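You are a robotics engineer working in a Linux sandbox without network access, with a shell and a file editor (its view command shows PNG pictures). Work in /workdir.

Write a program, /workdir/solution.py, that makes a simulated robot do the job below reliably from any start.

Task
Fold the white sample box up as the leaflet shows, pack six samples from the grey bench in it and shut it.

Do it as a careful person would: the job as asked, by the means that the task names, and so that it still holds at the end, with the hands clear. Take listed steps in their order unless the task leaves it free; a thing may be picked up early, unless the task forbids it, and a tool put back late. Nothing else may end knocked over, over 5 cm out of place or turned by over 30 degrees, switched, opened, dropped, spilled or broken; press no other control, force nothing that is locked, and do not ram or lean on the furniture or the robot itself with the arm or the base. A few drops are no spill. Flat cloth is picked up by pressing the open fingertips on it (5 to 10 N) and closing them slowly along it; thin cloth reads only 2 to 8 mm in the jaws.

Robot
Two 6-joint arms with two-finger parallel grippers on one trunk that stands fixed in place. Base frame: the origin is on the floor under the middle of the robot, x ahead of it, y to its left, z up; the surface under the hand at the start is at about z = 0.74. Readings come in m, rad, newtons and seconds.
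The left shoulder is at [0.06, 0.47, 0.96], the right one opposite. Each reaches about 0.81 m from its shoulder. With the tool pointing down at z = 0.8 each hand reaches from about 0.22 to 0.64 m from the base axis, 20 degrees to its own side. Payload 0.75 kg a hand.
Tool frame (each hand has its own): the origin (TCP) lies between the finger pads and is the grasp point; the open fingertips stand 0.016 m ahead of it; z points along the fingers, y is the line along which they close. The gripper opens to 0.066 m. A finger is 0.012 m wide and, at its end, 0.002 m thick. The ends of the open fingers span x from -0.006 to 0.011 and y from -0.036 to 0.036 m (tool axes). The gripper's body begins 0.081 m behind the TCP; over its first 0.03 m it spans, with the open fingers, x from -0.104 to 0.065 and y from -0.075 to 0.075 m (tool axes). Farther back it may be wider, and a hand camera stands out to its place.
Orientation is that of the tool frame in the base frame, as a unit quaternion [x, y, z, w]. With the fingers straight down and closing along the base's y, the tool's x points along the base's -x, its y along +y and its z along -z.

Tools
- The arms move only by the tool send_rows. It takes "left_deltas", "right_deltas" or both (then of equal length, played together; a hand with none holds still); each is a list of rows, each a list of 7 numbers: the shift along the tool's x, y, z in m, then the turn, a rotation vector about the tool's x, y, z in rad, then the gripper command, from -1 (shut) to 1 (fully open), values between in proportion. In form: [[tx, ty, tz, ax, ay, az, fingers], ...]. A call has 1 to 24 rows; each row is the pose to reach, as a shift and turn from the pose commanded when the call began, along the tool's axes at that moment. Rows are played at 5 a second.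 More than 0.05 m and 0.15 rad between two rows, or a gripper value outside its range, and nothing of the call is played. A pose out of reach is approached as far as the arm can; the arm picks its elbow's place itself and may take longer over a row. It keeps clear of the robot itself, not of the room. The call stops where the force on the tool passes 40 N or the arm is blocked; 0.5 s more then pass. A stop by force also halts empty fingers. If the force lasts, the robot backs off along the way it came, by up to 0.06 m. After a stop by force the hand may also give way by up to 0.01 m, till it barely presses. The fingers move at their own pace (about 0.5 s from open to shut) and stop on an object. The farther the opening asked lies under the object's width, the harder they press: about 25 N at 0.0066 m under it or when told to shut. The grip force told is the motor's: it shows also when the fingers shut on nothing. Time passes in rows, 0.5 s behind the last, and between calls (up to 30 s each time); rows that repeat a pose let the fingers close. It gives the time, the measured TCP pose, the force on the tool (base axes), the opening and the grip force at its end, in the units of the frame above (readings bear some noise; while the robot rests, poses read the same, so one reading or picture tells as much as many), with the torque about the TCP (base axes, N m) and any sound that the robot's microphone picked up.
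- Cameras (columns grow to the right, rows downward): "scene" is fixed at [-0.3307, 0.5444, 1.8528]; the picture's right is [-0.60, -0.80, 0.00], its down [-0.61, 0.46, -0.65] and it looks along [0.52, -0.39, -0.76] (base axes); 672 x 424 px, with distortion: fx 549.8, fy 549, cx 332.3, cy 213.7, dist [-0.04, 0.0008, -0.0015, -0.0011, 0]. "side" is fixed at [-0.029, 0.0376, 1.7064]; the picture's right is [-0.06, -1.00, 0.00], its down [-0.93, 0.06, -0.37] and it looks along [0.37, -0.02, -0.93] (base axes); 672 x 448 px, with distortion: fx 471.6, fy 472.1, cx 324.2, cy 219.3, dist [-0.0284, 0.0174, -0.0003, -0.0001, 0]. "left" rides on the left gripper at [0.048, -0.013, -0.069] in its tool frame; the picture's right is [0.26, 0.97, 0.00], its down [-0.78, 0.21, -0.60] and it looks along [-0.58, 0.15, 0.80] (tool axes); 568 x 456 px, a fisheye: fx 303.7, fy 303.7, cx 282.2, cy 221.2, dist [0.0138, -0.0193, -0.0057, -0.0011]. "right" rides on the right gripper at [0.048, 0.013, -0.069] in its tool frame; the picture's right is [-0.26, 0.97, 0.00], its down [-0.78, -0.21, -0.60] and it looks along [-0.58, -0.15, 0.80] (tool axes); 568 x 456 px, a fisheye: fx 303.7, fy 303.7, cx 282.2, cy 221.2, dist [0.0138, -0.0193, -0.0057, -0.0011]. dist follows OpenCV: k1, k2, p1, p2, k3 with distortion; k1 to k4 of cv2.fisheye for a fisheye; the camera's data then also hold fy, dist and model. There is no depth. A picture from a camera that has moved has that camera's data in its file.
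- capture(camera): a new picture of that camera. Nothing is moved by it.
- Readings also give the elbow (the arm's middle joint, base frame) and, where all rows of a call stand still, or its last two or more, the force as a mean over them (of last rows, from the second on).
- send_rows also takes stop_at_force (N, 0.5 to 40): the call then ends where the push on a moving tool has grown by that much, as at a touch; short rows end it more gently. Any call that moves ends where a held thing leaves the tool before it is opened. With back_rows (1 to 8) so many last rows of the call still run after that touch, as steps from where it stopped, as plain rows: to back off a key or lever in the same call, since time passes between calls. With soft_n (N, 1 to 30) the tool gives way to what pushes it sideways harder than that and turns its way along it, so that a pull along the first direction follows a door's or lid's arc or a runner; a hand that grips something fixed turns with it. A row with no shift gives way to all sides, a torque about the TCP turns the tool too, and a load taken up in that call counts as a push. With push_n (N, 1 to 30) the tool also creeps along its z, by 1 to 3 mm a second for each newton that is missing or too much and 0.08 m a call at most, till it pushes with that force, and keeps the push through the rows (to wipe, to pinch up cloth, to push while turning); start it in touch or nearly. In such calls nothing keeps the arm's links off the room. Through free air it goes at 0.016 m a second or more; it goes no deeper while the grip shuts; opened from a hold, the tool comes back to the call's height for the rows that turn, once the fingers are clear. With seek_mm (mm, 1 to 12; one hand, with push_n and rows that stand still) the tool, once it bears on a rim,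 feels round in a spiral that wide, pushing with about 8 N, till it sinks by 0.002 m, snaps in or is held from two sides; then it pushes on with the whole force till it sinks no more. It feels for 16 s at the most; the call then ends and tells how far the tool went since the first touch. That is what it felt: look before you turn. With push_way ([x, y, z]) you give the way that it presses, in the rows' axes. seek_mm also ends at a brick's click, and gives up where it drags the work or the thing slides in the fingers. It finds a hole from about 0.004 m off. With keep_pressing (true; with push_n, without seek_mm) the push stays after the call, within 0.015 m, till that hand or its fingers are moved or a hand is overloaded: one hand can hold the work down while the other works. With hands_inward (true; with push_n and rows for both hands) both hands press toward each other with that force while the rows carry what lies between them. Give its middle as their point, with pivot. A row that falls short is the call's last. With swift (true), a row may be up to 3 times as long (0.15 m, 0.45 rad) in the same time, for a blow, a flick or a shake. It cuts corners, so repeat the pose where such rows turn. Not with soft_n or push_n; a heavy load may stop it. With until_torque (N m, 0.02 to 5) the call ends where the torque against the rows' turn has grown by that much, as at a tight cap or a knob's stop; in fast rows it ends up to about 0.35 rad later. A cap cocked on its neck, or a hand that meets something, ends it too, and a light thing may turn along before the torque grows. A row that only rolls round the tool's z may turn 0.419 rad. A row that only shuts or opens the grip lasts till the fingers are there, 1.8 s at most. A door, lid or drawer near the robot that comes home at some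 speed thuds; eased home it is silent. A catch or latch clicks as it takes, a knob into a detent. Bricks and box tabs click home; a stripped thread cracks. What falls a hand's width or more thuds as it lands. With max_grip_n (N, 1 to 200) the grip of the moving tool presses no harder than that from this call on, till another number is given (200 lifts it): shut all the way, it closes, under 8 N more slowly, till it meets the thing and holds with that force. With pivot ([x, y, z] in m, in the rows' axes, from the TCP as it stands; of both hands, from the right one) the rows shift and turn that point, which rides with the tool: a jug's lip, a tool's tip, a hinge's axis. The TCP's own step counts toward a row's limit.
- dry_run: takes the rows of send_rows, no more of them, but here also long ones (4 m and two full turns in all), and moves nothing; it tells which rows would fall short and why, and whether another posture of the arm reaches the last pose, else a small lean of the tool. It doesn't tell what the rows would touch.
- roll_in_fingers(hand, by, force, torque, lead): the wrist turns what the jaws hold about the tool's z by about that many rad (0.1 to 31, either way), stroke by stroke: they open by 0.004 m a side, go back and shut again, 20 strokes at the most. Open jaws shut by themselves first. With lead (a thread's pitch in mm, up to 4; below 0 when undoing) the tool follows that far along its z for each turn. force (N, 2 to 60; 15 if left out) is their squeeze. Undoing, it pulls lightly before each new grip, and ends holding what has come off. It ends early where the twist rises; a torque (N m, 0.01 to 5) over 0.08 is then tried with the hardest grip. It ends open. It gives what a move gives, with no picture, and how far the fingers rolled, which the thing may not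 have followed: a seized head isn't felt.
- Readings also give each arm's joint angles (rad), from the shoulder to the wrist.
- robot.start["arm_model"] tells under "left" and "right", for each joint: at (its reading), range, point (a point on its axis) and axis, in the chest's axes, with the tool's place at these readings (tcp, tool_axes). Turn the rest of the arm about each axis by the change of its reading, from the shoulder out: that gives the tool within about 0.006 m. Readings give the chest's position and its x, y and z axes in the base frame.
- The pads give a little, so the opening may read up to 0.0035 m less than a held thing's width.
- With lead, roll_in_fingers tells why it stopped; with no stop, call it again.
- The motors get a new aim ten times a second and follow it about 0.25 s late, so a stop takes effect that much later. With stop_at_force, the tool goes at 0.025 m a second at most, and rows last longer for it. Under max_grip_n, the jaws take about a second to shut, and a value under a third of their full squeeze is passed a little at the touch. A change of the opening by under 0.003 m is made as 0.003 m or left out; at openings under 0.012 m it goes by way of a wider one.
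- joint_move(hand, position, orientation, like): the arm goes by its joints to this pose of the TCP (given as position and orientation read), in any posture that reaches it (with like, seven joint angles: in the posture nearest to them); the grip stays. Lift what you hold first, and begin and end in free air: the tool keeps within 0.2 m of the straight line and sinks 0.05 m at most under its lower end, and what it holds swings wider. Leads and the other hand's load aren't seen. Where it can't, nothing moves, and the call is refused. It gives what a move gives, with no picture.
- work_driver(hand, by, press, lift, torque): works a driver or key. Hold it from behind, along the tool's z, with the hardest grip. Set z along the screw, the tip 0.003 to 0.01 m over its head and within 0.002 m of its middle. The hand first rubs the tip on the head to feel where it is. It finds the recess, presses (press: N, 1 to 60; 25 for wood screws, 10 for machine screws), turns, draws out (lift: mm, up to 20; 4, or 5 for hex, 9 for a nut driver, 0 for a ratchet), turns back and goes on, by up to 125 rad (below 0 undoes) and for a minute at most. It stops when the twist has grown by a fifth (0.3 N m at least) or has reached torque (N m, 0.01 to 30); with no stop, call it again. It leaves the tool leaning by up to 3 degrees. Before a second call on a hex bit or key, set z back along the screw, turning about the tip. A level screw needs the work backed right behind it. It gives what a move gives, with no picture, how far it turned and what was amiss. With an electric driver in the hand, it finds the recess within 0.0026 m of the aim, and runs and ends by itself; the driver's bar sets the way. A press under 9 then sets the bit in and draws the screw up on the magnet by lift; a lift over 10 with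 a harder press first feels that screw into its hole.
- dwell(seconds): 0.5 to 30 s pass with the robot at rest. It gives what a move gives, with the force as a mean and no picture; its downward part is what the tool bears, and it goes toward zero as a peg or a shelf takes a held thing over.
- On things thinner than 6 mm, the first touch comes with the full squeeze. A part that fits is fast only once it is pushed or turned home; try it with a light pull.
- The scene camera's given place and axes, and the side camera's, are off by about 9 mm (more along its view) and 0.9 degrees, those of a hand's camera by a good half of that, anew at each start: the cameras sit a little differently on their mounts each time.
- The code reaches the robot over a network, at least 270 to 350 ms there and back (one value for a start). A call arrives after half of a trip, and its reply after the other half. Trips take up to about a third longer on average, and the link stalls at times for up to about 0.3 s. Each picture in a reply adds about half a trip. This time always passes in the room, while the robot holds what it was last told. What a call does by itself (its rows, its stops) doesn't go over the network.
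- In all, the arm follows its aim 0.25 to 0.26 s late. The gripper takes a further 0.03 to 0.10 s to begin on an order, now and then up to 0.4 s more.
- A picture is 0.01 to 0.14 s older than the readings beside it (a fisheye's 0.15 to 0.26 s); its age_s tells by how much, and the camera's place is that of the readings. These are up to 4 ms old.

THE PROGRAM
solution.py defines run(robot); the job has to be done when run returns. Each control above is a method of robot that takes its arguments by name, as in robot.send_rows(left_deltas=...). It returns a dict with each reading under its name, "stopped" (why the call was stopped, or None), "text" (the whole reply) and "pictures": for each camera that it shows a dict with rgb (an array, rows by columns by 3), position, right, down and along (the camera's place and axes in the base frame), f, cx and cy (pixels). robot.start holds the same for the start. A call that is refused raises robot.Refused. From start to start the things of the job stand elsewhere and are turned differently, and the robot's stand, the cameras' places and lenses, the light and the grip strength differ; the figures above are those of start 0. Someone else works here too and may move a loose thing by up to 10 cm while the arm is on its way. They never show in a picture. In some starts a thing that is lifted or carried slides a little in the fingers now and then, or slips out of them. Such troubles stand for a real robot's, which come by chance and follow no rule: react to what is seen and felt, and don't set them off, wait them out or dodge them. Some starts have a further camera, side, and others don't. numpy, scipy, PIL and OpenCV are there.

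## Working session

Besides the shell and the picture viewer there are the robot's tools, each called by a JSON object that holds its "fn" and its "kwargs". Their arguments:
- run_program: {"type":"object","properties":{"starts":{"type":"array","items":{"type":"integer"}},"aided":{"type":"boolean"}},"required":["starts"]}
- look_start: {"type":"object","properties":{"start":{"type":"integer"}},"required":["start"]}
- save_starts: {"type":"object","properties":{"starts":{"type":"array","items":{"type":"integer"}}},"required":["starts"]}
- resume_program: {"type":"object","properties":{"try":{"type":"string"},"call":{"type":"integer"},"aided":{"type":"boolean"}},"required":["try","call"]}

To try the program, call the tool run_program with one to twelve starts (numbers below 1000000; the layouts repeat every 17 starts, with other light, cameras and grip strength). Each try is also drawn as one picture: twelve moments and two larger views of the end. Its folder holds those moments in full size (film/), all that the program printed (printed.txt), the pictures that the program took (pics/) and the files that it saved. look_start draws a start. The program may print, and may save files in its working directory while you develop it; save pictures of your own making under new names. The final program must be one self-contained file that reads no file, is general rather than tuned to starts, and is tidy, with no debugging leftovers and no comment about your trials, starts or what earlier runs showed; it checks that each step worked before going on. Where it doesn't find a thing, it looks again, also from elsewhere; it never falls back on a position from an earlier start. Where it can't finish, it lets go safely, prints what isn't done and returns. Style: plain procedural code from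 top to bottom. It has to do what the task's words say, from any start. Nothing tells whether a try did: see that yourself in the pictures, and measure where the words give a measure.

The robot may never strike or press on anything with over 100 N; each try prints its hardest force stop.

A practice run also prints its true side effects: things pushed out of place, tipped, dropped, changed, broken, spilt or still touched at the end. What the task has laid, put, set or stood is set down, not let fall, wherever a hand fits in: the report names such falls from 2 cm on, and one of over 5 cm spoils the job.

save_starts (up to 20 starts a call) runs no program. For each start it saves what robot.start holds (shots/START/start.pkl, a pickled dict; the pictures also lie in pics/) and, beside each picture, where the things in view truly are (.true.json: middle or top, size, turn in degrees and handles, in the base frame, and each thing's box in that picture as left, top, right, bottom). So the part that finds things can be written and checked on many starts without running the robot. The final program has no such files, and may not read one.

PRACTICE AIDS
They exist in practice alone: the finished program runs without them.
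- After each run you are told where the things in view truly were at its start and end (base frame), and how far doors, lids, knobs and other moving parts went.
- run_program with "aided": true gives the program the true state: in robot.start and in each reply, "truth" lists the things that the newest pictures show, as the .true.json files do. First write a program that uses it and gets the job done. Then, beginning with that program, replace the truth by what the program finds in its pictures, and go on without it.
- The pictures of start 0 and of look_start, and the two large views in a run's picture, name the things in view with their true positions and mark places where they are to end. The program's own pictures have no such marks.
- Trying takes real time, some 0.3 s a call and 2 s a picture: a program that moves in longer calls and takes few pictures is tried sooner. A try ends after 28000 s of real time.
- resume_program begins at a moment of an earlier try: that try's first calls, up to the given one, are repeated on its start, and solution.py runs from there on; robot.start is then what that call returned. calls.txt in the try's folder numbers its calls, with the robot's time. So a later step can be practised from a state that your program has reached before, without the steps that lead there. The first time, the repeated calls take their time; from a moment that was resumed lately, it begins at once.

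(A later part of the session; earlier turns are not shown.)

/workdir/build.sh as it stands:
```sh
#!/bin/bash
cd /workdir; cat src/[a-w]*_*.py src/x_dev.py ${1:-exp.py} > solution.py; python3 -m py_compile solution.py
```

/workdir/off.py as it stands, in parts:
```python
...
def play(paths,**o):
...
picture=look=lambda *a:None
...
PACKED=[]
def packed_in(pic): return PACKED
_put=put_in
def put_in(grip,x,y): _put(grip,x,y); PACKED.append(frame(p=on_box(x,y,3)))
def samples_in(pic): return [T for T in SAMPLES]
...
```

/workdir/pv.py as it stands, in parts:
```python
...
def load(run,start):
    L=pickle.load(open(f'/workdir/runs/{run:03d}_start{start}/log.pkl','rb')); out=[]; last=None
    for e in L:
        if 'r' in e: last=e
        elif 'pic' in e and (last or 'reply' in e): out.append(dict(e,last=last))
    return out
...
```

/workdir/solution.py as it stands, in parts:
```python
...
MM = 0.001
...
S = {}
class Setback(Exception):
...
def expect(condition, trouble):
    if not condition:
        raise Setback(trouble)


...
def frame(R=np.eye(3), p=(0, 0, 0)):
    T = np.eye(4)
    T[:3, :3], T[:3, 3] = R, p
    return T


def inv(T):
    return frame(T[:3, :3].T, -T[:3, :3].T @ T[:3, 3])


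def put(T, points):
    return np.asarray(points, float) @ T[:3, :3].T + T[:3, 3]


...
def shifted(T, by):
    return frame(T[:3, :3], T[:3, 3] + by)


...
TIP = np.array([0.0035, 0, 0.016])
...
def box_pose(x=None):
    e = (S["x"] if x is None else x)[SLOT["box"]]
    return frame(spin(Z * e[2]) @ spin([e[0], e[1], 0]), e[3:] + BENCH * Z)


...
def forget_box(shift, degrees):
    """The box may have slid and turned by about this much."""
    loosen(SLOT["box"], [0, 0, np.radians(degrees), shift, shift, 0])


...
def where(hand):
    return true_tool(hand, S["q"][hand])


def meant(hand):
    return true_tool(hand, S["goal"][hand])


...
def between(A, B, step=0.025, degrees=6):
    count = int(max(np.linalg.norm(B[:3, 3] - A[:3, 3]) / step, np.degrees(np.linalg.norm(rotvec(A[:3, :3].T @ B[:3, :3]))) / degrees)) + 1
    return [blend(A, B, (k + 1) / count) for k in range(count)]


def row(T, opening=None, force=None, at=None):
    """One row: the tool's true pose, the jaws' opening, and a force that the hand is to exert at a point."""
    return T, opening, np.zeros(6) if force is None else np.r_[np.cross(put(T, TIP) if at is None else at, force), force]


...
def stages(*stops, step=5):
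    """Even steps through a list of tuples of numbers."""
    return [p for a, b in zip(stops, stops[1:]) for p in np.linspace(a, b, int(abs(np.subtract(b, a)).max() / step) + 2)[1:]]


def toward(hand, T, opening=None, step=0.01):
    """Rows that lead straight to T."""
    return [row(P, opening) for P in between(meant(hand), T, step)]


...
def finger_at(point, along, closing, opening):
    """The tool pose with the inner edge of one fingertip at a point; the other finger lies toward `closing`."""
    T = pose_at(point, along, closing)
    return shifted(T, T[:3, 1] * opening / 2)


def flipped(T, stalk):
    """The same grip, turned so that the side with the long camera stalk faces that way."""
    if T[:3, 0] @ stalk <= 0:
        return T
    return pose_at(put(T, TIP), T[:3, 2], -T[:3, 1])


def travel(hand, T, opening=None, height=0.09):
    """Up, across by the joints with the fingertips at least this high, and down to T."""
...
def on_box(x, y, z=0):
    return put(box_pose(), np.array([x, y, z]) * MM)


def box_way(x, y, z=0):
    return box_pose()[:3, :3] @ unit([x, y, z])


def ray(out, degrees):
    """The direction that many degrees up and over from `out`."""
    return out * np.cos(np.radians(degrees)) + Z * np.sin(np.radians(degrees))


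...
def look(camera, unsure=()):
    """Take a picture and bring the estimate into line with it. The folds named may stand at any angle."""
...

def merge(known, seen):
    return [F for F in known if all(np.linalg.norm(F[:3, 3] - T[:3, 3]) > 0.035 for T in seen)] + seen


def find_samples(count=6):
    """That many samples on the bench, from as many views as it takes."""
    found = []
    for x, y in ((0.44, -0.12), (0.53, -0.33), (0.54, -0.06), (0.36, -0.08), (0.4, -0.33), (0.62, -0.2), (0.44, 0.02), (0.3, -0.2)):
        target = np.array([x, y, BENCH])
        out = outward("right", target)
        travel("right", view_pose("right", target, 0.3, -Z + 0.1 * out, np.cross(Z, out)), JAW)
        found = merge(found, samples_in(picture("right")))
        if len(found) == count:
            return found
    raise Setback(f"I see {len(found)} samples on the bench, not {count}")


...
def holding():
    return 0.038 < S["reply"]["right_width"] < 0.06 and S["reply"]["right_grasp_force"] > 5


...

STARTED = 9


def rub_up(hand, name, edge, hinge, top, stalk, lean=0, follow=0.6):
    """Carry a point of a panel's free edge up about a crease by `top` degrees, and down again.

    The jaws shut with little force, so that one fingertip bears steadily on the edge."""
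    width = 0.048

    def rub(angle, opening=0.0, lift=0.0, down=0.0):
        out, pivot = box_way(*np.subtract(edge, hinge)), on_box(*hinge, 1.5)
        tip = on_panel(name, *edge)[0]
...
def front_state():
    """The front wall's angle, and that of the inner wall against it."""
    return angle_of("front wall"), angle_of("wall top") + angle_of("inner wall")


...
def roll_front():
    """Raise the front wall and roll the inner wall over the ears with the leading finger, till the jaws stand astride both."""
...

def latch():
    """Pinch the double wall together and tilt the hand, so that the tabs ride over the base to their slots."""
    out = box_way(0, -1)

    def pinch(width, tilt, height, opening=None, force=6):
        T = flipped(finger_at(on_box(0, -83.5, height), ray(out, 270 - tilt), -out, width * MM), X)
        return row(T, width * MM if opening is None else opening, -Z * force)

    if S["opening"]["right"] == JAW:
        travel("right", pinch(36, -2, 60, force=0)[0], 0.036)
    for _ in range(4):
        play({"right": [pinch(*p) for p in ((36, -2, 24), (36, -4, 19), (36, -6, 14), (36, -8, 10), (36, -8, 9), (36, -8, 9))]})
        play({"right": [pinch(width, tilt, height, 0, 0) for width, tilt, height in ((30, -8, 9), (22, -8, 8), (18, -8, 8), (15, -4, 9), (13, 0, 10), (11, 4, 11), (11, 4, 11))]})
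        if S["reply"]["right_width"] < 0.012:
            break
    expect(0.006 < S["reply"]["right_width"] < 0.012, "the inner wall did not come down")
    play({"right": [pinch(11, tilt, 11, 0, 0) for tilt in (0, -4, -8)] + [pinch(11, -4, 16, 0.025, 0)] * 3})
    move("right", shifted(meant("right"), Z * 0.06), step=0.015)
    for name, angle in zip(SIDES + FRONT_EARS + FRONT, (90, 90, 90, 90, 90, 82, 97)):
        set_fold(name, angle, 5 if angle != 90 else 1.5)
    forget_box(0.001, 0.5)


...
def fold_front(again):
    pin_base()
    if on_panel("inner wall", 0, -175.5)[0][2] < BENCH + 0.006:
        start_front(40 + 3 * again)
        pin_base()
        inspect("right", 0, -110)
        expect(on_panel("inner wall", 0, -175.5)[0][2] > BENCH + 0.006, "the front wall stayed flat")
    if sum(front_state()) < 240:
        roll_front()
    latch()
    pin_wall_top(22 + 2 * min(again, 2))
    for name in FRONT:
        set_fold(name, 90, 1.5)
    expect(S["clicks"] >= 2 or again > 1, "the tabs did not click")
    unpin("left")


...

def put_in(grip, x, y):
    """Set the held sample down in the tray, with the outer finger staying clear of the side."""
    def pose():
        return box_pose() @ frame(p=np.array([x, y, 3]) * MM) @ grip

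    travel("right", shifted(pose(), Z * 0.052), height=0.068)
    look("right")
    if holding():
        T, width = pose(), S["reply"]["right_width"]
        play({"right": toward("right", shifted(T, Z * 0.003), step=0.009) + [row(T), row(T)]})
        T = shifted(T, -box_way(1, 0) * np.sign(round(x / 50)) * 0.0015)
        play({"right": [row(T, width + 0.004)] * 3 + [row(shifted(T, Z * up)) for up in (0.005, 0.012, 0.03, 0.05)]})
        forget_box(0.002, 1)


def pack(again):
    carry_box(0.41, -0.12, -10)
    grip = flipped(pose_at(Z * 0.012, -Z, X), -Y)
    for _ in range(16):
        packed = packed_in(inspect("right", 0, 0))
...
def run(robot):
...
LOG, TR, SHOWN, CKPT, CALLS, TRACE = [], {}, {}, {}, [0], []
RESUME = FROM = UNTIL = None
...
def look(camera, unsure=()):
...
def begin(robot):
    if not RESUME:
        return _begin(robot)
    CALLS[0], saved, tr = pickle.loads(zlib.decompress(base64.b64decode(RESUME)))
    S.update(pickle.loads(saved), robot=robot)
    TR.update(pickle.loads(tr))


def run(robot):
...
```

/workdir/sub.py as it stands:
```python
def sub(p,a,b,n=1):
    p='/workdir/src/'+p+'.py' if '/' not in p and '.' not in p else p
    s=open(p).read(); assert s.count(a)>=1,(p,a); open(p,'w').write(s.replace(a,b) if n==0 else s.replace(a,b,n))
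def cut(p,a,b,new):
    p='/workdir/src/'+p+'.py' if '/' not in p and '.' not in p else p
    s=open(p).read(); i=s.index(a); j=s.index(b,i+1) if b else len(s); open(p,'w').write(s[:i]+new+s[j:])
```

```bash
cd /workdir; for s in 13 9; do echo "=========== $s"; sed -n '/== fold_front 0/,/== fold_front 2/p' runs/067_start$s/trace.txt | grep -v "SETBACK\|travel" | cut -c1-150 | head -38; done; for s in 2 5; do echo == $s; grep "latch\|roll_front:\|heard" runs/067_start$s/trace.txt | cut -c1-150; done
```

```text
=========== 13
545 == fold_front 0
552 #266 look right pin:10 err 0,2,-0.3  0.1s
555 #267 pin:11  |r -1,-79,5 lag -1,-1,-1 w0.0 g26 F2,3,20
557 #268 unpin:3  |l -0,45,24 lag 0,1,-2 w60.0 g0 F6,-6,-6
560 #271 look left start_front:8 FAILED err 0,2,-0.3  FIX 0.1s
564 #272 start_front:10  ls=91 |l -97,20,23 lag -1,-0,-1 w1.8 g33 F-7,11,6
568 #273 start_front:14 box 417,-48,0 t35 lfe=86 fw=36 rs=84 |l -96,-12,77 lag 0,6,-7 w1.8 g33 F-6,15,-2
572 #274 start_front:15 box 417,-33,0 t1 lfe=79 fw=9 |l -98,19,26 lag -1,-1,2 w1.8 g33 F-1,2,6
575 #275 let_go:5  |l -97,49,56 lag -1,-0,-3 w21.7 g0 F4,-7,-6
577 #276 unpin:3 box 417,-33,0 fw=11 |r -1,-76,25 lag -0,0,-1 w0.0 g26 F6,5,-6
585 #280 look left pin:10 err -2,1,-0.1  0.1s
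588 #281 pin:11  |l 2,47,6 lag 2,2,-0 w59.7 g0 F3,-2,23
591 #284 look right fold_front:5 err -1,1,-0.1  0.1s
596 #287 look right roll_front:14 err -1,0,-0.0  0.1s
601 #288 roll_front:18  lfe=81 ls=87 iw=8 wt=9 fw=35 |r -1,-151,54 lag -1,-1,-2 w0.0 g24 F-3,-6,-3
610 #290 roll_front:19  lfe=90 ls=90 iw=25 wt=98 fw=89 rs=90 rfe=90 |r 1,-64,28 lag 1,4,3 w35.7 g6 F1,1,8
613 #291 latch:11  iw=41 |r -1,-65,4 lag -1,0,-2 w37.2 g12 F-8,-10,6
615 #292 latch:12 box 413,-35,0 iw=133 wt=28 |r -5,-74,2 lag -5,4,-10 w19.2 g33 F13,16,-15
617 #293 latch:11  iw=88 wt=52 fw=87 |r -3,-71,5 lag -3,-6,-2 w34.5 g2 F-13,-15,11
619 #294 latch:12 box 410,-38,-1 iw=128 wt=16 |r -6,-73,2 lag -6,5,-9 w27.5 g33 F13,18,-15
621 #295 latch:11 box 411,-37,0 iw=99 wt=33 |r -4,-73,5 lag -4,-7,-1 w35.7 g0 F-13,-15,14
624 #296 latch:12  iw=117 wt=12 fw=81 |r -3,-70,8 lag -3,8,-4 w33.0 g33 F12,16,-8
626 #297 latch:11 box 411,-36,0 iw=86 wt=17 fw=91 |r -3,-68,5 lag -3,-3,-2 w37.2 g12 F-13,-14,11
628 #298 latch:12  lfe=88 iw=104 wt=12 fw=67 rfe=88 |r -3,-80,5 lag -3,-2,-6 w35.0 g31 F8,9,-6
631 #299 let_go:5  iw=72 wt=27 fw=52 |r -1,-79,59 lag -1,3,-2 w55.0 g0 F-2,-0,-5
634 #300 let_go:5 box 412,-37,0 |l -2,78,43 lag -1,0,-2 w59.7 g0 F6,-6,-6
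649 #312 look left run:3 err -2,2,-1.1 iw2/72 FIX 2.9s
649 == fold_front 1
658 #315 look left pin:10 err -0,0,-0.5 fw11/52 rfe77/87 FIX 0.1s
661 #316 pin:11  |l 1,47,6 lag 1,2,-0 w59.7 g0 F3,-2,24
664 #319 look right roll_front:14 err 0,1,-0.3 wt0/27 FIX 0.1s
669 #320 roll_front:18  wt=36 |r -2,-80,59 lag -2,1,-5 w35.5 g0 F-7,-8,2
673 ## stopped in row 16 (right hand): the force on the tool passed its limit at 40 N (the readings are from after the stop); the commanded pose is no
673 #321 roll_front:19 box 413,-35,0 iw=60 wt=63 fw=47 |r 0,-80,42 lag 0,0,0 w35.5 g2 F0,-2,5
676 #322 let_go:5  iw=70 wt=36 fw=44 |r 2,-79,89 lag 1,-0,-4 w55.5 g0 F-0,-1,-5
679 #323 let_go:5  |l -2,77,40 lag -2,1,-5 w59.7 g0 F7,-6,-6
699 #339 look left run:3 err 1,-1,0.0  2.9s
699 == fold_front 2
=========== 9
538 == fold_front 0
545 #255 look right pin:10 err 0,1,0.1  0.1s
548 #256 pin:11  |r -1,-79,6 lag -1,-1,1 w0.0 g14 F0,3,23
550 #257 unpin:3  |l -1,45,24 lag -1,1,-2 w60.1 g0 F7,-5,-6
553 #260 look left start_front:8 err 1,0,0.0  0.1s
557 #261 start_front:10  |l -96,22,23 lag 1,2,-1 w2.0 g20 F-4,8,5
561 #262 start_front:14 box 416,-51,0 t38 lfe=86 fw=38 |l -96,-14,82 lag 1,4,-2 w2.0 g20 F-8,18,-0
565 #263 start_front:15 box 416,-33,0 t1 lfe=77 fw=6 |l -96,21,25 lag 1,1,1 w2.0 g20 F-0,1,4
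568 #264 let_go:5  |l -98,49,57 lag -2,-0,-1 w22.1 g0 F4,-7,-6
570 #265 unpin:3 box 416,-33,0 fw=12 |r -2,-77,26 lag -2,0,-0 w0.0 g13 F7,5,-6
578 #269 look left pin:10 err -0,1,0.1  0.1s
581 #270 pin:11 box 415,-33,0 |l 0,46,6 lag 0,1,-1 w60.1 g0 F5,-6,23
584 #273 look right fold_front:5 err 1,0,0.3  0.1s
589 #276 look right roll_front:14 err 1,0,0.3  0.1s
594 #277 roll_front:18  ls=85 lfe=79 fw=36 wt=8 iw=7 rs=84 |r 0,-151,55 lag 0,-1,-1 w0.0 g15 F-2,-6,-3
603 #279 roll_front:19  ls=90 lfe=90 fw=88 wt=98 iw=31 rs=90 rfe=90 |r 0,-65,27 lag 0,3,1 w34.7 g2 F-3,-2,7
605 #280 latch:11 box 415,-32,0 iw=44 |r -1,-66,5 lag -1,-1,-1 w36.6 g3 F-8,-11,8
607 #281 latch:12 box 411,-35,-1 wt=57 iw=98 |r -7,-71,3 lag -7,7,-9 w25.1 g18 F10,15,-14
610 #282 latch:11  wt=66 iw=74 |r -4,-70,6 lag -4,-4,-1 w35.6 g2 F-14,-16,13
612 #283 latch:12 box 409,-37,-2 fw=86 wt=44 iw=103 |r -7,-71,2 lag -7,7,-9 w29.0 g17 F14,18,-15
614 #284 latch:11  lfe=96 fw=91 wt=56 iw=81 rfe=96 |r -5,-70,5 lag -5,-4,-1 w35.0 g17 F-14,-16,13
617 #285 latch:12 box 408,-37,-2 lfe=89 fw=86 wt=40 iw=105 rfe=89 |r -7,-71,2 lag -7,7,-9 w29.0 g20 F13,20,-16
620 #286 latch:11 box 409,-37,-2 lfe=91 fw=91 wt=50 iw=86 rfe=91 |r -5,-70,5 lag -5,-5,-1 w35.0 g18 F-8,-9,12
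622 #287 latch:12  lfe=89 fw=84 wt=40 iw=100 rfe=89 |r -6,-70,4 lag -6,8,-7 w32.0 g20 F13,18,-14
625 #288 let_go:5 box 408,-37,-2 lfe=87 fw=52 wt=44 iw=58 rfe=87 |r -1,-82,59 lag -1,-0,-2 w51.8 g0 F-0,-0,-4
628 #289 let_go:5  |l -1,76,43 lag -1,-2,-2 w60.1 g0 F7,-7,-5
643 #301 look left run:3 err 1,0,-0.1 lfe78/87 wt30/44 iw67/58 rs85/90 FIX 3.1s
643 == fold_front 1
652 #304 look left pin:10 err 0,0,0.0 fw12/52 FIX 0.1s
656 #305 pin:11 box 409,-38,-2 |l -0,46,6 lag -0,1,-1 w60.1 g0 F4,-4,23
659 #308 look right roll_front:14 err -1,0,0.1 rfe78/87 FIX 0.1s
663 #309 roll_front:18  wt=54 |r -3,-81,60 lag -3,0,-4 w35.6 g0 F-8,-10,1
667 ## stopped in row 16 (right hand): the force on the tool passed its limit at 40 N (the readings are from after the stop); the commanded pose is no
667 #310 roll_front:19 box 409,-36,-2 fw=50 wt=78 iw=43 |r 1,-79,43 lag 0,0,0 w36.0 g2 F0,-1,7
671 #311 let_go:5 box 410,-36,-2 fw=46 wt=55 iw=53 |r -0,-79,88 lag -1,-2,-5 w56.4 g0 F-1,-0,-5
673 #312 let_go:5  |l -3,76,41 lag -3,-0,-4 w60.1 g0 F7,-7,-5
693 #328 look left run:3 err -1,1,0.4 wt46/55 FIX 3.1s
693 == fold_front 2
== 2
531 #241 look right roll_front:14 err -0,-0,-0.1  0.1s
536 #242 roll_front:18 box 415,-36,0 ls=86 lfe=80 fw=38 wt=8 iw=7 |r -0,-149,56 lag -0,0,-0 w0.0 g18 F-2,-5,-4
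545 #244 roll_front:19  ls=90 lfe=90 fw=89 wt=98 iw=29 rs=90 rfe=90 |r 1,-65,27 lag 1,3,1 w34.8 g1 F-3,-4,7
547 #245 latch:11  iw=47 |r -2,-66,4 lag -2,-1,-2 w35.6 g3 F-6,-7,8
550 #246 latch:12  wt=71 iw=110 |r -2,-76,7 lag -2,2,-4 w8.8 g15 F10,11,-8
552 #247 latch:16  wt=78 iw=101 |r -2,-77,16 lag -2,1,0 w24.7 g0 F8,9,-5
554 #248 latch:17  |r -2,-78,75 lag -2,0,-0 w24.7 g0 F-0,1,-4
561 ## heard: click, click
== 5
572 #266 look right roll_front:14 err -1,-0,0.3  0.1s
577 #267 roll_front:18  lfe=80 iw=9 wt=10 fw=35 ls=86 |r -0,-149,55 lag -0,0,-1 w0.0 g21 F-3,-6,-2
586 #269 roll_front:19 box 417,-31,0 lfe=90 iw=27 wt=98 fw=89 ls=90 rfe=90 rs=90 |r 0,-64,27 lag 0,4,2 w36.0 g5 F-1,1,8
588 #270 latch:11  iw=47 |r -0,-66,4 lag -0,-1,-2 w35.3 g3 F-7,-11,8
591 #271 latch:12 box 416,-32,-1 iw=110 wt=70 |r -1,-76,7 lag -1,2,-5 w8.6 g27 F11,13,-11
593 ## heard: click, click
593 #272 latch:16  iw=100 wt=80 bw=0 |r -1,-77,14 lag -1,1,-1 w25.2 g0 F8,10,-3
594 #273 latch:17  |r -1,-80,74 lag -1,-2,-1 w25.2 g0 F-1,-0,-5
```

View /workdir/runs/067_start2/film.png

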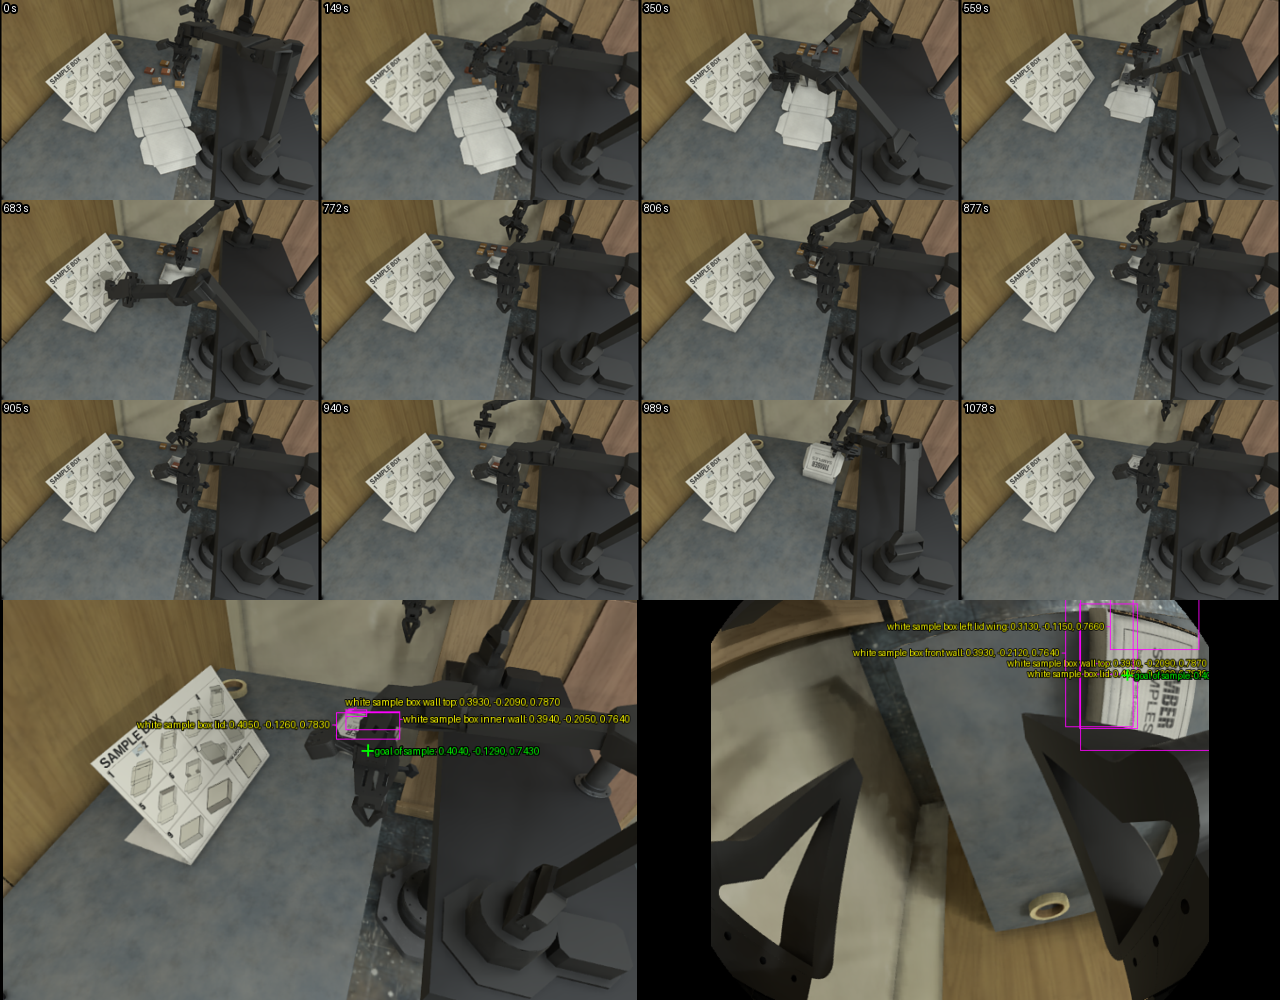

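```bash
cd /workdir && for s in 13 5 9; do echo "=========== $s"; sed -n '/== start_sides 0/,/== fold_sides/p' runs/067_start$s/trace.txt | grep "rub_up:2[3568]\|unpin\|start_sides\|FIX" | grep -v travel| cut -c1-130 | head -16; done; echo; sed -n '/== fold_back_ears 0/,/== pack 1/p' runs/067_start5/trace.txt | grep -v "look.*0.1s$\|pin:11" | cut -c1-150 | tail -n +20 | head -70
```

```text
=========== 13
202 == start_sides 0
265 #137 rub_up:23  |l 117,59,3 lag -0,-1,0 w51.2 g3 F19,-8,6
266 #138 rub_up:25  |l 117,60,3 lag -1,-0,0 w51.7 g5 F8,-1,20
269 #139 rub_up:26 box 413,117,0 t13 ls=13 fw=2 bw=3 rs=3 |l 109,60,55 lag -2,0,1 w51.2 g3 F18,-7,-3
272 #140 rub_up:28 box 393,117,0 t40 ls=39 bw=10 |l 62,60,147 lag -2,0,0 w48.0 g3 F13,-6,2
278 #143 unpin:3 box 416,119,0 ls=11 |r -96,12,23 lag -3,2,-3 w0.0 g25 F5,10,-5
289 #147 look left start_sides:9 err -1,-1,0.2  0.8s
289 start_sides SETBACK the near side stayed flat
305 == start_sides 1
322 #168 look left rub_up:17 FAILED err 1,0,0.1  FIX 0.1s
332 #174 rub_up:23 box 415,117,0 t1 |l 117,61,3 lag -1,1,0 w49.3 g4 F15,-5,4
334 #175 rub_up:25  |l 117,61,3 lag -1,1,-0 w49.0 g3 F19,-8,22
337 #176 rub_up:26 box 411,118,1 t16 ls=16 bw=4 |l 109,62,59 lag -2,2,1 w46.5 g3 F17,-7,-2
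340 #177 rub_up:28 box 388,117,0 t44 ls=43 bw=10 rs=3 |l 55,62,154 lag -1,2,-1 w43.2 g3 F12,-5,1
346 #180 unpin:3 box 415,118,1 ls=13 |r -97,13,23 lag -4,2,-3 w0.0 g26 F5,9,-6
356 #184 look left start_sides:9 err -1,-1,-0.3 ls8/13 FIX 0.7s
=========== 5
156 == start_sides 0
242 #116 rub_up:23 box 414,128,-1 |l 115,61,4 lag -2,1,1 w49.0 g3 F-1,2,5
244 #117 rub_up:25  |l 117,61,3 lag -1,1,-0 w46.1 g5 F5,0,21
247 #118 rub_up:26 box 411,128,-1 t12 fw=2 ls=12 bw=4 rs=4 |l 109,62,54 lag -2,2,-1 w45.4 g4 F17,-6,-3
250 #119 rub_up:28 box 392,129,-1 t38 ls=38 bw=12 rs=6 |l 62,62,144 lag -2,2,-2 w45.4 g3 F13,-5,1
256 #122 unpin:3 box 413,129,-1 ls=11 |r -96,11,23 lag -3,1,-3 w0.0 g20 F5,11,-6
266 #126 look left start_sides:9 err 0,0,-0.2  0.8s
266 start_sides SETBACK the near side stayed flat
283 == start_sides 1
309 #153 rub_up:23  |l 115,61,4 lag -2,1,1 w49.3 g3 F-4,5,6
310 #154 rub_up:25  |l 117,61,3 lag -1,1,-0 w45.7 g2 F12,-3,22
313 #155 rub_up:26 box 409,129,0 t14 ls=14 bw=4 |l 109,63,58 lag -1,3,0 w42.5 g2 F17,-5,-1
316 #156 rub_up:28 box 387,129,-1 t42 ls=42 bw=13 rs=6 |l 55,62,153 lag -1,2,-2 w42.8 g3 F13,-6,2
322 #159 unpin:3 box 412,129,-1 ls=13 |r -97,12,23 lag -4,2,-3 w0.0 g22 F7,12,-6
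332 #163 look left start_sides:9 err 0,1,0.5  0.8s
356 #176 rub_up:23  |r -115,-57,6 lag 2,-1,1 w51.1 g3 F-10,-9,2
=========== 9
176 == start_sides 0
261 #128 rub_up:23  |l 115,60,3 lag -2,-0,0 w48.2 g4 F-2,5,5
263 #129 rub_up:25  |l 117,60,2 lag -1,-0,-1 w44.9 g4 F11,-3,20
265 #130 rub_up:26 box 416,119,3 t12 ls=12 fw=2 bw=3 rs=5 |l 110,61,53 lag -2,1,-2 w44.6 g3 F18,-9,-3
268 #131 rub_up:28 box 419,119,3 ls=10 fw=0 bw=0 rs=0 |l 51,57,138 lag -13,-3,-8 w29.4 g0 F5,-4,-2
275 #134 unpin:3 box 420,120,3 |r -94,8,24 lag -1,-1,-2 w0.0 g15 F6,9,-7
285 #138 look left start_sides:9 err -0,1,0.3  0.7s
285 start_sides SETBACK the near side stayed flat
301 == start_sides 1
328 #165 rub_up:23  |l 115,59,3 lag -2,-1,-0 w47.2 g4 F16,-7,3
330 #166 rub_up:25  |l 115,59,3 lag -2,-1,-0 w47.2 g4 F13,-4,19
332 #167 rub_up:26 box 415,119,3 t14 ls=14 fw=2 bw=4 rs=3 |l 108,61,59 lag -2,1,0 w43.9 g3 F17,-8,-2
335 #168 rub_up:28 box 420,119,3 ls=11 fw=0 bw=0 |l 44,58,146 lag -11,-2,-9 w27.7 g0 F6,-4,-2
342 #171 unpin:3 box 420,120,3 |r -94,10,24 lag -1,0,-2 w0.0 g15 F7,13,-5
352 #175 look left start_sides:9 err -0,2,0.9  0.7s
372 #186 rub_up:23  |r -115,-55,7 lag 1,2,2 w51.5 g3 F-10,-6,1

686 #311 look left inspect_lid:2 err -0,2,-0.5  0.4s
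686 raise_lid ok
686 == bend_lid_flaps 0
693 #314 look left bend_in_air:8 err -1,0,-0.5  0.2sbox 416,-33,-1
698 #315 bend_in_air:10  |l -116,222,97 lag 1,1,1 w1.8 g27 F-4,4,3
703 #316 bend_in_air:12  bw=43 l=-0 llw=97 |l -90,192,131 lag -1,1,-0 w1.8 g27 F-7,4,1
708 #317 bend_in_air:13 box 416,-33,-2 llw=49 |l -116,226,166 lag -1,1,-1 w24.8 g0 F5,-4,-3
714 #321 look left inspect_lid:2 err -1,0,0.5  0.4s
726 #325 bend_in_air:10  |l 117,219,97 lag -1,-0,-2 w1.8 g27 F-3,2,2
731 #326 bend_in_air:12 box 416,-33,-1 bw=40 rlw=96 |l 90,193,129 lag 1,1,-2 w2.2 g27 F12,-4,-3
735 #327 bend_in_air:13 box 416,-32,-1 rlw=48 |l 116,226,164 lag 1,-0,-2 w24.8 g0 F2,-1,-4
738 #330 look left inspect_lid:2 err -1,-1,-0.6  0.5s
750 #334 bend_in_air:10  bw=36 |l -28,262,125 lag 2,-1,-1 w1.8 g27 F-2,3,2
755 #335 bend_in_air:12  bw=23 lf=111 |l -29,252,95 lag 1,2,1 w1.8 g27 F-8,10,3
760 #336 bend_in_air:13  lf=56 |l -28,240,184 lag 2,1,-1 w24.8 g0 F1,1,-5
764 #339 look left inspect_lid:2 err -0,-1,-0.6  0.5s
769 bend_lid_flaps ok
769 == pack 0
773 #341 carry_box:8 box 410,-116,-10 |r -14,-163,78 lag -0,-1,-2 w40.3 g0 F-1,-0,-5
776 packed 
787 #348 pick:7  |r 132,-158,11 lag 2,-0,-1 w65.9 g0 F2,1,3
791 #351 pick:9  |r 134,-156,13 lag 3,1,1 w45.0 g27 F6,2,1 held 0,2,3 t1
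794 #352 travel<put_in  bw=34 |r 53,37,64 lag -2,2,-3 w45.0 g27 F-7,-8,1 held 1,3,3 t0
798 #355 put_in:9  |r 52,37,16 lag -3,2,1 w45.0 g27 F-5,-6,4 held 2,3,4 t1
800 #356 put_in:11  |r 52,35,62 lag -1,0,-3 w49.0 g0 F-1,-0,-5
806 packed 55,38,12
816 #363 pick:7  |r 212,-145,11 lag -0,0,-1 w65.9 g0 F-0,0,2
818 #364 pick:9  |r 211,-146,11 lag -1,-0,-1 w45.0 g27 F-11,-5,4 held -0,3,2 t0
822 #365 travel<put_in  |r -56,36,63 lag -2,1,-4 w45.0 g27 F4,6,-2 held 1,1,2 t0
825 #368 put_in:9  |r -56,36,15 lag -2,1,0 w45.0 g26 F1,1,3 held -0,2,2 t0
828 #369 put_in:11 box 407,-115,-9 |r -53,34,63 lag -1,-1,-2 w49.0 g0 F-1,-2,-5
833 packed -48,37,12 55,38,12
844 #376 pick:7  |r 69,-248,12 lag 1,0,-0 w65.9 g0 F2,0,2
846 #377 pick:9  |r 69,-248,11 lag 0,0,-1 w45.0 g27 F0,-0,5 held -1,2,2 t0
849 #378 travel<put_in  |r -3,35,64 lag -3,0,-3 w45.0 g27 F-7,-11,1 held 0,2,2 t0
853 #381 put_in:9  |r -2,37,15 lag -3,2,0 w45.0 g27 F1,3,2 held -1,3,3 t0
855 #382 put_in:11  |r -2,36,63 lag -3,1,-2 w49.0 g0 F-1,-1,-6
861 packed -0,36,12 -54,37,12 55,37,12
872 #389 pick:7  |r -11,-264,12 lag 0,-0,-0 w65.9 g0 F2,-0,3
873 #390 pick:9  |r -11,-264,12 lag 1,-0,-0 w45.0 g26 F1,-0,4 held -2,1,3 t0
876 #391 travel<put_in  |r 53,-31,66 lag -2,-0,-1 w45.0 g28 F-8,-10,1 held 1,3,3 t0
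880 #394 put_in:9  |r 54,-30,15 lag -1,1,0 w45.0 g27 F2,2,4 held 0,2,3 t1
882 #395 put_in:11 box 408,-115,-9 |r 53,-30,63 lag -0,1,-2 w49.0 g0 F-0,-1,-5
888 packed 0,37,12 55,-29,12 -54,36,12 56,38,12
899 #402 pick:7  |r 145,-240,11 lag 0,-0,-1 w65.9 g0 F0,0,3
901 #403 pick:9  |r 145,-240,11 lag 0,-0,-1 w45.0 g27 F-0,0,6 held 0,2,2 t0
904 #404 travel<put_in  |r -55,-30,64 lag -1,1,-3 w45.0 g27 F4,6,-1 held 1,2,2 t0
908 #407 put_in:9  |r -55,-30,14 lag -1,1,-1 w45.0 g27 F1,2,3 held 1,2,2 t0
910 #408 put_in:11 box 405,-116,-9 |r -53,-31,63 lag -1,0,-2 w49.0 g0 F-1,-1,-5
915 packed -51,-29,12 0,36,12 55,-30,12 -54,36,12 55,37,12
926 #415 pick:7  |r 227,-226,12 lag -0,0,-0 w65.9 g0 F1,1,3
928 #416 pick:9  |r 227,-226,11 lag -0,0,-1 w45.0 g27 F6,2,5 held -0,2,2 t0
931 ## stopped in row 7 (right hand): the held thing left the tool; the commanded pose is now the measured one
945 packed -51,-29,12 1,36,12 55,-30,12 -54,36,12 55,37,12
981 pack SETBACK I see 6 samples on the bench, not 1
986 #453 let_go:5  |l -151,478,241 lag 1,0,1 w65.9 g0 F-1,0,-0
989 #454 let_go:5  |r -151,-167,234 lag 0,0,-1 w65.9 g0 F-0,-2,-5
998 #465 look left run:3 FAILED err -138,755,-39.0  FIX 0.2s
998 == pack 1
```

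```bash
cd /workdir
cat > tmp/e1.py <<'EOF'
import sys; sys.path.insert(0,'/workdir')
from sub import *
cut('f_tray','def latch():','    expect(0.006 < S["reply"]["right_width"] < 0.012, "the inner','''def astride(width, tilt, height, front=90, opening=None, down=0.0, pull=0.0):
    """The right hand's outer finger on the front wall, that high up it, and the other one over the inner wall."""
    out = box_way(0, -1)
    tip = on_box(0, -81.5, 1.5) + (ray(out, front) * (height - 1.5) + ray(out, front - 90) * 2) * MM
    T = flipped(finger_at(tip, ray(out, 270 - tilt), -out, width * MM), X)
    return row(T, width * MM if opening is None else opening, out * pull - Z * down)


def reroll_front():
    """Bring a front wall that has been rolled before, and has sprung back, between the jaws again."""
    travel("right", shifted(astride(62, 30, 36, 35)[0], Z * 0.04), 0.062)
    look("right")
    rows = toward("right", astride(62, 30, 36, 35)[0]) + [astride(62, 30, 36, front) for front in np.linspace(35, 90, 12)]
    play({"right": rows + [astride(*p, down=2) for p in stages((62, 30, 36), (44, 24, 35), (38, 8, 28), (35, -2, 25), step=4)]})


def latch():
    """Pinch the double wall together low down and tilt the hand, so that the tabs ride over the base to their slots."""
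    for height, pull in ((13, 4), (12, 7), (11, 9), (11, 9)):
        play({"right": [astride(*p, down=6) for p in stages((33, -2, 24), (28, -2, height), step=3)] + [astride(28, -2, height, down=6)] * 2})
        high = put(where("right"), TIP)[2] - put(meant("right"), TIP)[2]
        play({"right": [astride(28, -2, height, down=np.clip(6 + 1000 * high, 2, 14))] * 3})
        play({"right": [astride(width, tilt, height, 90, 0, 2, pull) for width, tilt in ((24, -2), (20, -2), (18, -2), (15, 1), (13, 4), (11, 8), (11, 8))]})
        if S["reply"]["right_width"] < 0.012:
            break
''')
sub('f_tray','[pinch(11, tilt, 11, 0, 0) for tilt in (0, -4, -8)] + [pinch(11, -4, 16, 0.025, 0)] * 3','[astride(11, tilt, 12, 90, 0) for tilt in (2, -3, -8)] + [astride(11, -4, 16, 90, 0.025)] * 3')
sub('f_tray','''    if sum(front_state()) < 240:
        roll_front()
''','''    if front_state()[1] < 78:
        roll_front()
    else:
        reroll_front()
''')
sub('f_tray','STARTED = 9','STARTED = 6')
sub('f_tray','lean=0, follow=0.6','lean=0, follow=0.9')
cut('g_lid','def put_in','def pack','''def put_in(grip, x, y):
    """Carry the held sample low, lift it over the front wall and set it down, with the outer finger clear of the side."""
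    def pose(y, z):
        return box_pose() @ frame(p=np.array([x, y, z]) * MM) @ grip

    travel("right", pose(-124, 27), height=0.039)
    if holding():
        stops = [pose(*p) for p in ((-124, 27), (-122, 59), (-31, 59), (-31, 30), (y, 30))]
        play({"right": [row(P) for A, B in zip(stops, stops[1:]) for P in between(A, B, 0.02) + [B]]})
        look("right")
    if holding():
        T, width = pose(y, 3), S["reply"]["right_width"]
        play({"right": toward("right", shifted(T, Z * 0.003), step=0.009) + [row(T), row(T)]})
        T = shifted(T, -box_way(1, 0) * np.sign(round(x / 50)) * 0.0015)
        play({"right": [row(T, width + 0.004)] * 3 + [row(shifted(T, Z * up)) for up in (0.005, 0.012, 0.03, 0.05)]})
        forget_box(0.002, 1)


''')
sub('e_samples','''        found = merge(found, samples_in(picture("right")))''','''        found = merge(found, [T for T in samples_in(picture("right")) if not in_box(T)])''')
sub('e_samples','def merge(','''def in_box(T):
    return (abs(put(inv(box_pose()), T[:3, 3])[:2]) < [0.095, 0.08]).all()


def merge(''')
EOF
python3 tmp/e1.py && cat > res.py <<'EOF'
# python3 res.py STEP UNTIL|- RUN:START ...: build solution.py that resumes those tries at that step
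import sys,glob,pickle,base64,zlib,subprocess
subprocess.run(['./build.sh'])
out={}
for a in sys.argv[3:]:
    r,s=a.split(':'); d=glob.glob(f'runs/{int(r):03d}_start{s}')[0]
    c=pickle.load(open(d+'/ckpt.pkl','rb'))[sys.argv[1]]
    out[pickle.loads(c[1])['reply']['clock']]=c; print('try',d[5:],'call',c[0])
open('solution.py','a').write(f'\n\nFROM = "{sys.argv[1]}"\nUNTIL = "{sys.argv[2]}"\nRESUME = "{base64.b64encode(zlib.compress(pickle.dumps(out))).decode()}"\n')
EOF
python3 - <<'EOF'
import sys; sys.path.insert(0,'/workdir')
from sub import *
sub('x_dev','''    CALLS[0], saved, tr = pickle.loads(zlib.decompress(base64.b64decode(RESUME)))''','''    known = pickle.loads(zlib.decompress(base64.b64decode(RESUME)))
    CALLS[0], saved, tr = known[min(known, key=lambda t: abs(t - robot.start["clock"]))]''')
EOF
python3 off.py 7 2>&1 | grep "^ "; python3 res.py fold_front fold_back_ears 67:9 67:13 67:2
```

```text
   press_over:16<fold_sides:4 slack 0.05l2
   travel:14<press_over:12 hands 20
   start_front:10<fold_front:3 box 8l
   start_front:14<fold_front:3 box 8l
   start_front:15<fold_front:3 box 8l
   let_go:5<start_front:16 box 8l
   bend_in_air:10<bend_lid_flaps:7 easel -1l
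   lean_lid:5<shut:2 box 10l
try 067_start9 call 252
try 067_start13 call 263
try 067_start2 call 217
```

{"fn": "resume_program", "kwargs": {"try": "067_start9", "call": 252, "aided": true}}

```text
start 9: the program ran to its end; ended at 622 s after 37 calls; force stops 0; side effects: sample box roll is still touched; picture: runs/068_start9/film.png
truly, at the start (base frame, m): white sample box middle [0.435, 0.215, 0.741], turned 20.0 degrees; sample middle [0.372, -0.027, 0.749], turned -63.0 degrees; white sample box inside top [0.435, 0.217, 0.743], turned 20.0 degrees; sample middle [0.554, -0.133, 0.749], turned -95.0 degrees; sample middle [0.555, -0.009, 0.749], turned -72.0 degrees; sample middle [0.475, -0.125, 0.749], turned -81.0 degrees; sample middle [0.378, -0.109, 0.749], turned -84.0 degrees; sample middle [0.476, -0.05, 0.749], turned -93.0 degrees; white sample box left side middle [0.323, 0.175, 0.741], turned to 0.0 degrees (shut 90.0, open 0.0); white sample box left front ear middle [0.359, 0.074, 0.741], turned to -0.0 degrees (shut 90.0, open 0.0); white sample box left back ear middle [0.288, 0.273, 0.741], turned to 0.0 degrees (shut 90.0, open 0.0); white sample box front wall middle [0.47, 0.117, 0.741], turned to -0.0 degrees (shut 90.0, open 0.0); white sample box wall top middle [0.479, 0.092, 0.741], turned to -0.0 degrees (shut 90.0, open 0.0); white sample box inner wall middle [0.487, 0.068, 0.741], turned to 0.0 degrees (shut 90.0, open 0.0); white sample box back wall middle [0.4, 0.313, 0.741], turned to -0.0 degrees (shut 90.0, open 0.0); white sample box left lid wing middle [0.263, 0.373, 0.741], turned to 0.0 degrees (shut 90.0, open 0.0)
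truly, at the end (base frame, m): white sample box middle [0.414, -0.034, 0.742], turned 0.0 degrees; sample middle [0.585, -0.381, 0.749], turned 179.0 degrees; white sample box inside top [0.414, -0.032, 0.743], turned 0.0 degrees; sample middle [0.504, -0.383, 0.749], turned 178.0 degrees; sample middle [0.424, -0.38, 0.749], turned 179.0 degrees; sample middle [0.346, -0.377, 0.749], turned 177.0 degrees; sample middle [0.585, -0.302, 0.749], turned -179.0 degrees; sample middle [0.504, -0.299, 0.749], turned 180.0 degrees; white sample box wall top middle [0.413, -0.112, 0.786], turned to 91.7 degrees (shut 90.0, open 0.0); white sample box inner wall middle [0.413, -0.108, 0.764], turned to 87.4 degrees (shut 90.0, open 0.0); white sample box front wall middle [0.413, -0.116, 0.764], turned to 89.4 degrees (shut 90.0, open 0.0); white sample box back wall middle [0.415, 0.071, 0.742], turned to -0.0 degrees (shut 90.0, open 0.0); white sample box right front ear middle [0.481, -0.113, 0.764], turned to 89.6 degrees (shut 90.0, open 0.0); white sample box left front ear middle [0.346, -0.112, 0.764], turned to 89.6 degrees (shut 90.0, open 0.0); white sample box left side middle [0.318, -0.033, 0.764], turned to 90.2 degrees (shut 90.0, open 0.0); white sample box right side middle [0.51, -0.034, 0.764], turned to 90.2 degrees (shut 90.0, open 0.0)
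truly, parts that move: white sample box left side turns from 90 (shut) to 0 (open) degrees: 0 at the start, 0 to 161.2 on the way, 90.2 at the end; white sample box left front ear turns from 90 (shut) to 0 (open) degrees: -0 at the start, -78.9 to 146.8 on the way, 89.6 at the end; white sample box left back ear turns from 90 (shut) to 0 (open) degrees: 0 at the start, -78.9 to 1 on the way, -43.8 at the end; white sample box front wall turns from 90 (shut) to 0 (open) degrees: -0 at the start, -0 to 89.9 on the way, 89.4 at the end; white sample box wall top turns from 90 (shut) to 0 (open) degrees: -0 at the start, -0.3 to 97.7 on the way, 91.7 at the end; white sample box inner wall turns from 90 (shut) to 0 (open) degrees: 0 at the start, -0.2 to 110 on the way, 87.4 at the end; white sample box back wall turns from 90 (shut) to 0 (open) degrees: -0 at the start, -1.3 to 14.9 on the way, -0 at the end; white sample box left lid wing turns from 90 (shut) to 0 (open) degrees: 0 at the start, 0 to 1.3 on the way, 1 at the end
621 fold_front ok
```

{"fn": "resume_program", "kwargs": {"try": "067_start13", "call": 263, "aided": true}}

```text
start 13: the program ran to its end; ended at 628 s after 37 calls; force stops 0; side effects: sample box roll is still touched; picture: runs/069_start13/film.png
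truly, at the start (base frame, m): white sample box middle [0.498, 0.181, 0.741], turned 14.0 degrees; sample middle [0.417, -0.224, 0.749], turned -72.0 degrees; white sample box inside top [0.498, 0.183, 0.743], turned 14.0 degrees; sample middle [0.524, -0.204, 0.749], turned -96.0 degrees; sample middle [0.604, -0.223, 0.749], turned -89.0 degrees; sample middle [0.404, -0.106, 0.749], turned -66.0 degrees; sample middle [0.507, -0.094, 0.749], turned -88.0 degrees; sample middle [0.586, -0.095, 0.749], turned -61.0 degrees; white sample box left front ear middle [0.409, 0.049, 0.741], turned to -0.0 degrees (shut 90.0, open 0.0); white sample box left side middle [0.383, 0.152, 0.741], turned to 0.0 degrees (shut 90.0, open 0.0); white sample box inner wall middle [0.536, 0.03, 0.741], turned to 0.0 degrees (shut 90.0, open 0.0); white sample box left back ear middle [0.358, 0.253, 0.741], turned to 0.0 degrees (shut 90.0, open 0.0); white sample box wall top middle [0.53, 0.055, 0.741], turned to -0.0 degrees (shut 90.0, open 0.0); white sample box front wall middle [0.524, 0.08, 0.741], turned to -0.0 degrees (shut 90.0, open 0.0); white sample box left lid wing middle [0.342, 0.355, 0.741], turned to 0.0 degrees (shut 90.0, open 0.0); white sample box back wall middle [0.473, 0.282, 0.741], turned to -0.0 degrees (shut 90.0, open 0.0)
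truly, at the end (base frame, m): white sample box middle [0.417, -0.033, 0.742], turned 0.0 degrees; sample middle [0.589, -0.374, 0.749], turned -177.0 degrees; white sample box inside top [0.417, -0.031, 0.743], turned 0.0 degrees; sample middle [0.509, -0.373, 0.749], turned 179.0 degrees; sample middle [0.428, -0.377, 0.749], turned -179.0 degrees; sample middle [0.351, -0.377, 0.749], turned 179.0 degrees; sample middle [0.59, -0.296, 0.749], turned -179.0 degrees; sample middle [0.51, -0.295, 0.749], turned 180.0 degrees; white sample box wall top middle [0.417, -0.111, 0.787], turned to 90.5 degrees (shut 90.0, open 0.0); white sample box front wall middle [0.417, -0.114, 0.764], turned to 89.4 degrees (shut 90.0, open 0.0); white sample box inner wall middle [0.417, -0.107, 0.764], turned to 88.6 degrees (shut 90.0, open 0.0); white sample box back wall middle [0.417, 0.072, 0.742], turned to -0.0 degrees (shut 90.0, open 0.0); white sample box left front ear middle [0.349, -0.111, 0.764], turned to 89.6 degrees (shut 90.0, open 0.0); white sample box right front ear middle [0.485, -0.111, 0.764], turned to 89.6 degrees (shut 90.0, open 0.0); white sample box right side middle [0.513, -0.032, 0.764], turned to 90.1 degrees (shut 90.0, open 0.0); white sample box left side middle [0.321, -0.033, 0.764], turned to 90.3 degrees (shut 90.0, open 0.0)
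truly, parts that move: white sample box left front ear turns from 90 (shut) to 0 (open) degrees: -0 at the start, -78.9 to 151.4 on the way, 89.6 at the end; white sample box left side turns from 90 (shut) to 0 (open) degrees: 0 at the start, 0 to 161 on the way, 90.3 at the end; white sample box inner wall turns from 90 (shut) to 0 (open) degrees: 0 at the start, 0 to 110.1 on the way, 88.6 at the end; white sample box left back ear turns from 90 (shut) to 0 (open) degrees: 0 at the start, -78.9 to 0.9 on the way, -43.4 at the end; white sample box wall top turns from 90 (shut) to 0 (open) degrees: -0 at the start, -0 to 97.9 on the way, 90.5 at the end; white sample box front wall turns from 90 (shut) to 0 (open) degrees: -0 at the start, -0 to 90.8 on the way, 89.4 at the end; white sample box left lid wing turns from 90 (shut) to 0 (open) degrees: 0 at the start, 0 to 1.4 on the way, 1.3 at the end; white sample box back wall turns from 90 (shut) to 0 (open) degrees: -0 at the start, -0.6 to 13.2 on the way, -0 at the end
628 fold_front ok (1 fixes)
```

```bash
cd /workdir; for d in $(ls -d runs/* | tail -2); do echo == $d; grep "latch\|roll_front:\|heard\|##" $d/trace.txt | cut -c1-150; done
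```

```text
== runs/068_start9
588 #276 look right roll_front:14 err 1,0,0.2  0.1s
593 #277 roll_front:18  ls=85 lfe=79 fw=36 wt=8 iw=7 |r 0,-151,55 lag 0,-1,-1 w0.0 g16 F-1,-7,-3
602 #279 roll_front:19  ls=90 lfe=90 fw=88 wt=98 iw=31 rs=90 rfe=90 |r 0,-65,27 lag 0,3,2 w35.0 g2 F-3,-2,7
604 #280 latch:3  iw=57 |r 0,-69,11 lag 0,1,-2 w27.1 g1 F1,2,6
606 #281 latch:5  |r -0,-69,10 lag -0,1,-2 w27.4 g2 F7,7,-3
608 #282 latch:6  fw=90 wt=70 iw=110 |r -2,-77,12 lag -2,2,-2 w9.6 g19 F12,17,-0
610 #283 latch:10 box 414,-34,0 wt=79 iw=100 |r -0,-78,15 lag -0,-0,-0 w24.8 g0 F9,10,-5
612 #284 latch:11  |r -0,-78,74 lag -0,0,-2 w24.8 g0 F-2,-1,-6
620 ## heard: click, click
== runs/069_start13
595 #287 look right roll_front:14 err -0,0,0.3  0.1s
600 #288 roll_front:18  lfe=81 ls=87 iw=9 wt=10 fw=35 |r -1,-149,55 lag -1,-0,-1 w0.0 g24 F-4,-7,-2
609 #290 roll_front:19  lfe=90 ls=90 iw=27 wt=98 fw=89 rs=90 rfe=90 |r 2,-65,28 lag 2,3,3 w36.5 g0 F2,2,8
611 #291 latch:3  iw=56 |r -0,-68,11 lag -0,1,-2 w27.5 g2 F3,3,6
612 #292 latch:5  |r -1,-68,11 lag -1,1,-1 w27.8 g2 F-2,-1,-3
615 #293 latch:6  iw=110 wt=70 |r -1,-77,13 lag -1,1,-1 w9.2 g33 F10,15,-0
617 ## heard: click, click
617 #294 latch:10 box 417,-33,0 iw=99 wt=80 |r 1,-77,13 lag 1,1,-2 w25.3 g0 F8,11,-5
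619 #295 latch:11  |r -1,-78,74 lag -1,0,-2 w25.3 g0 F-1,-0,-4
```

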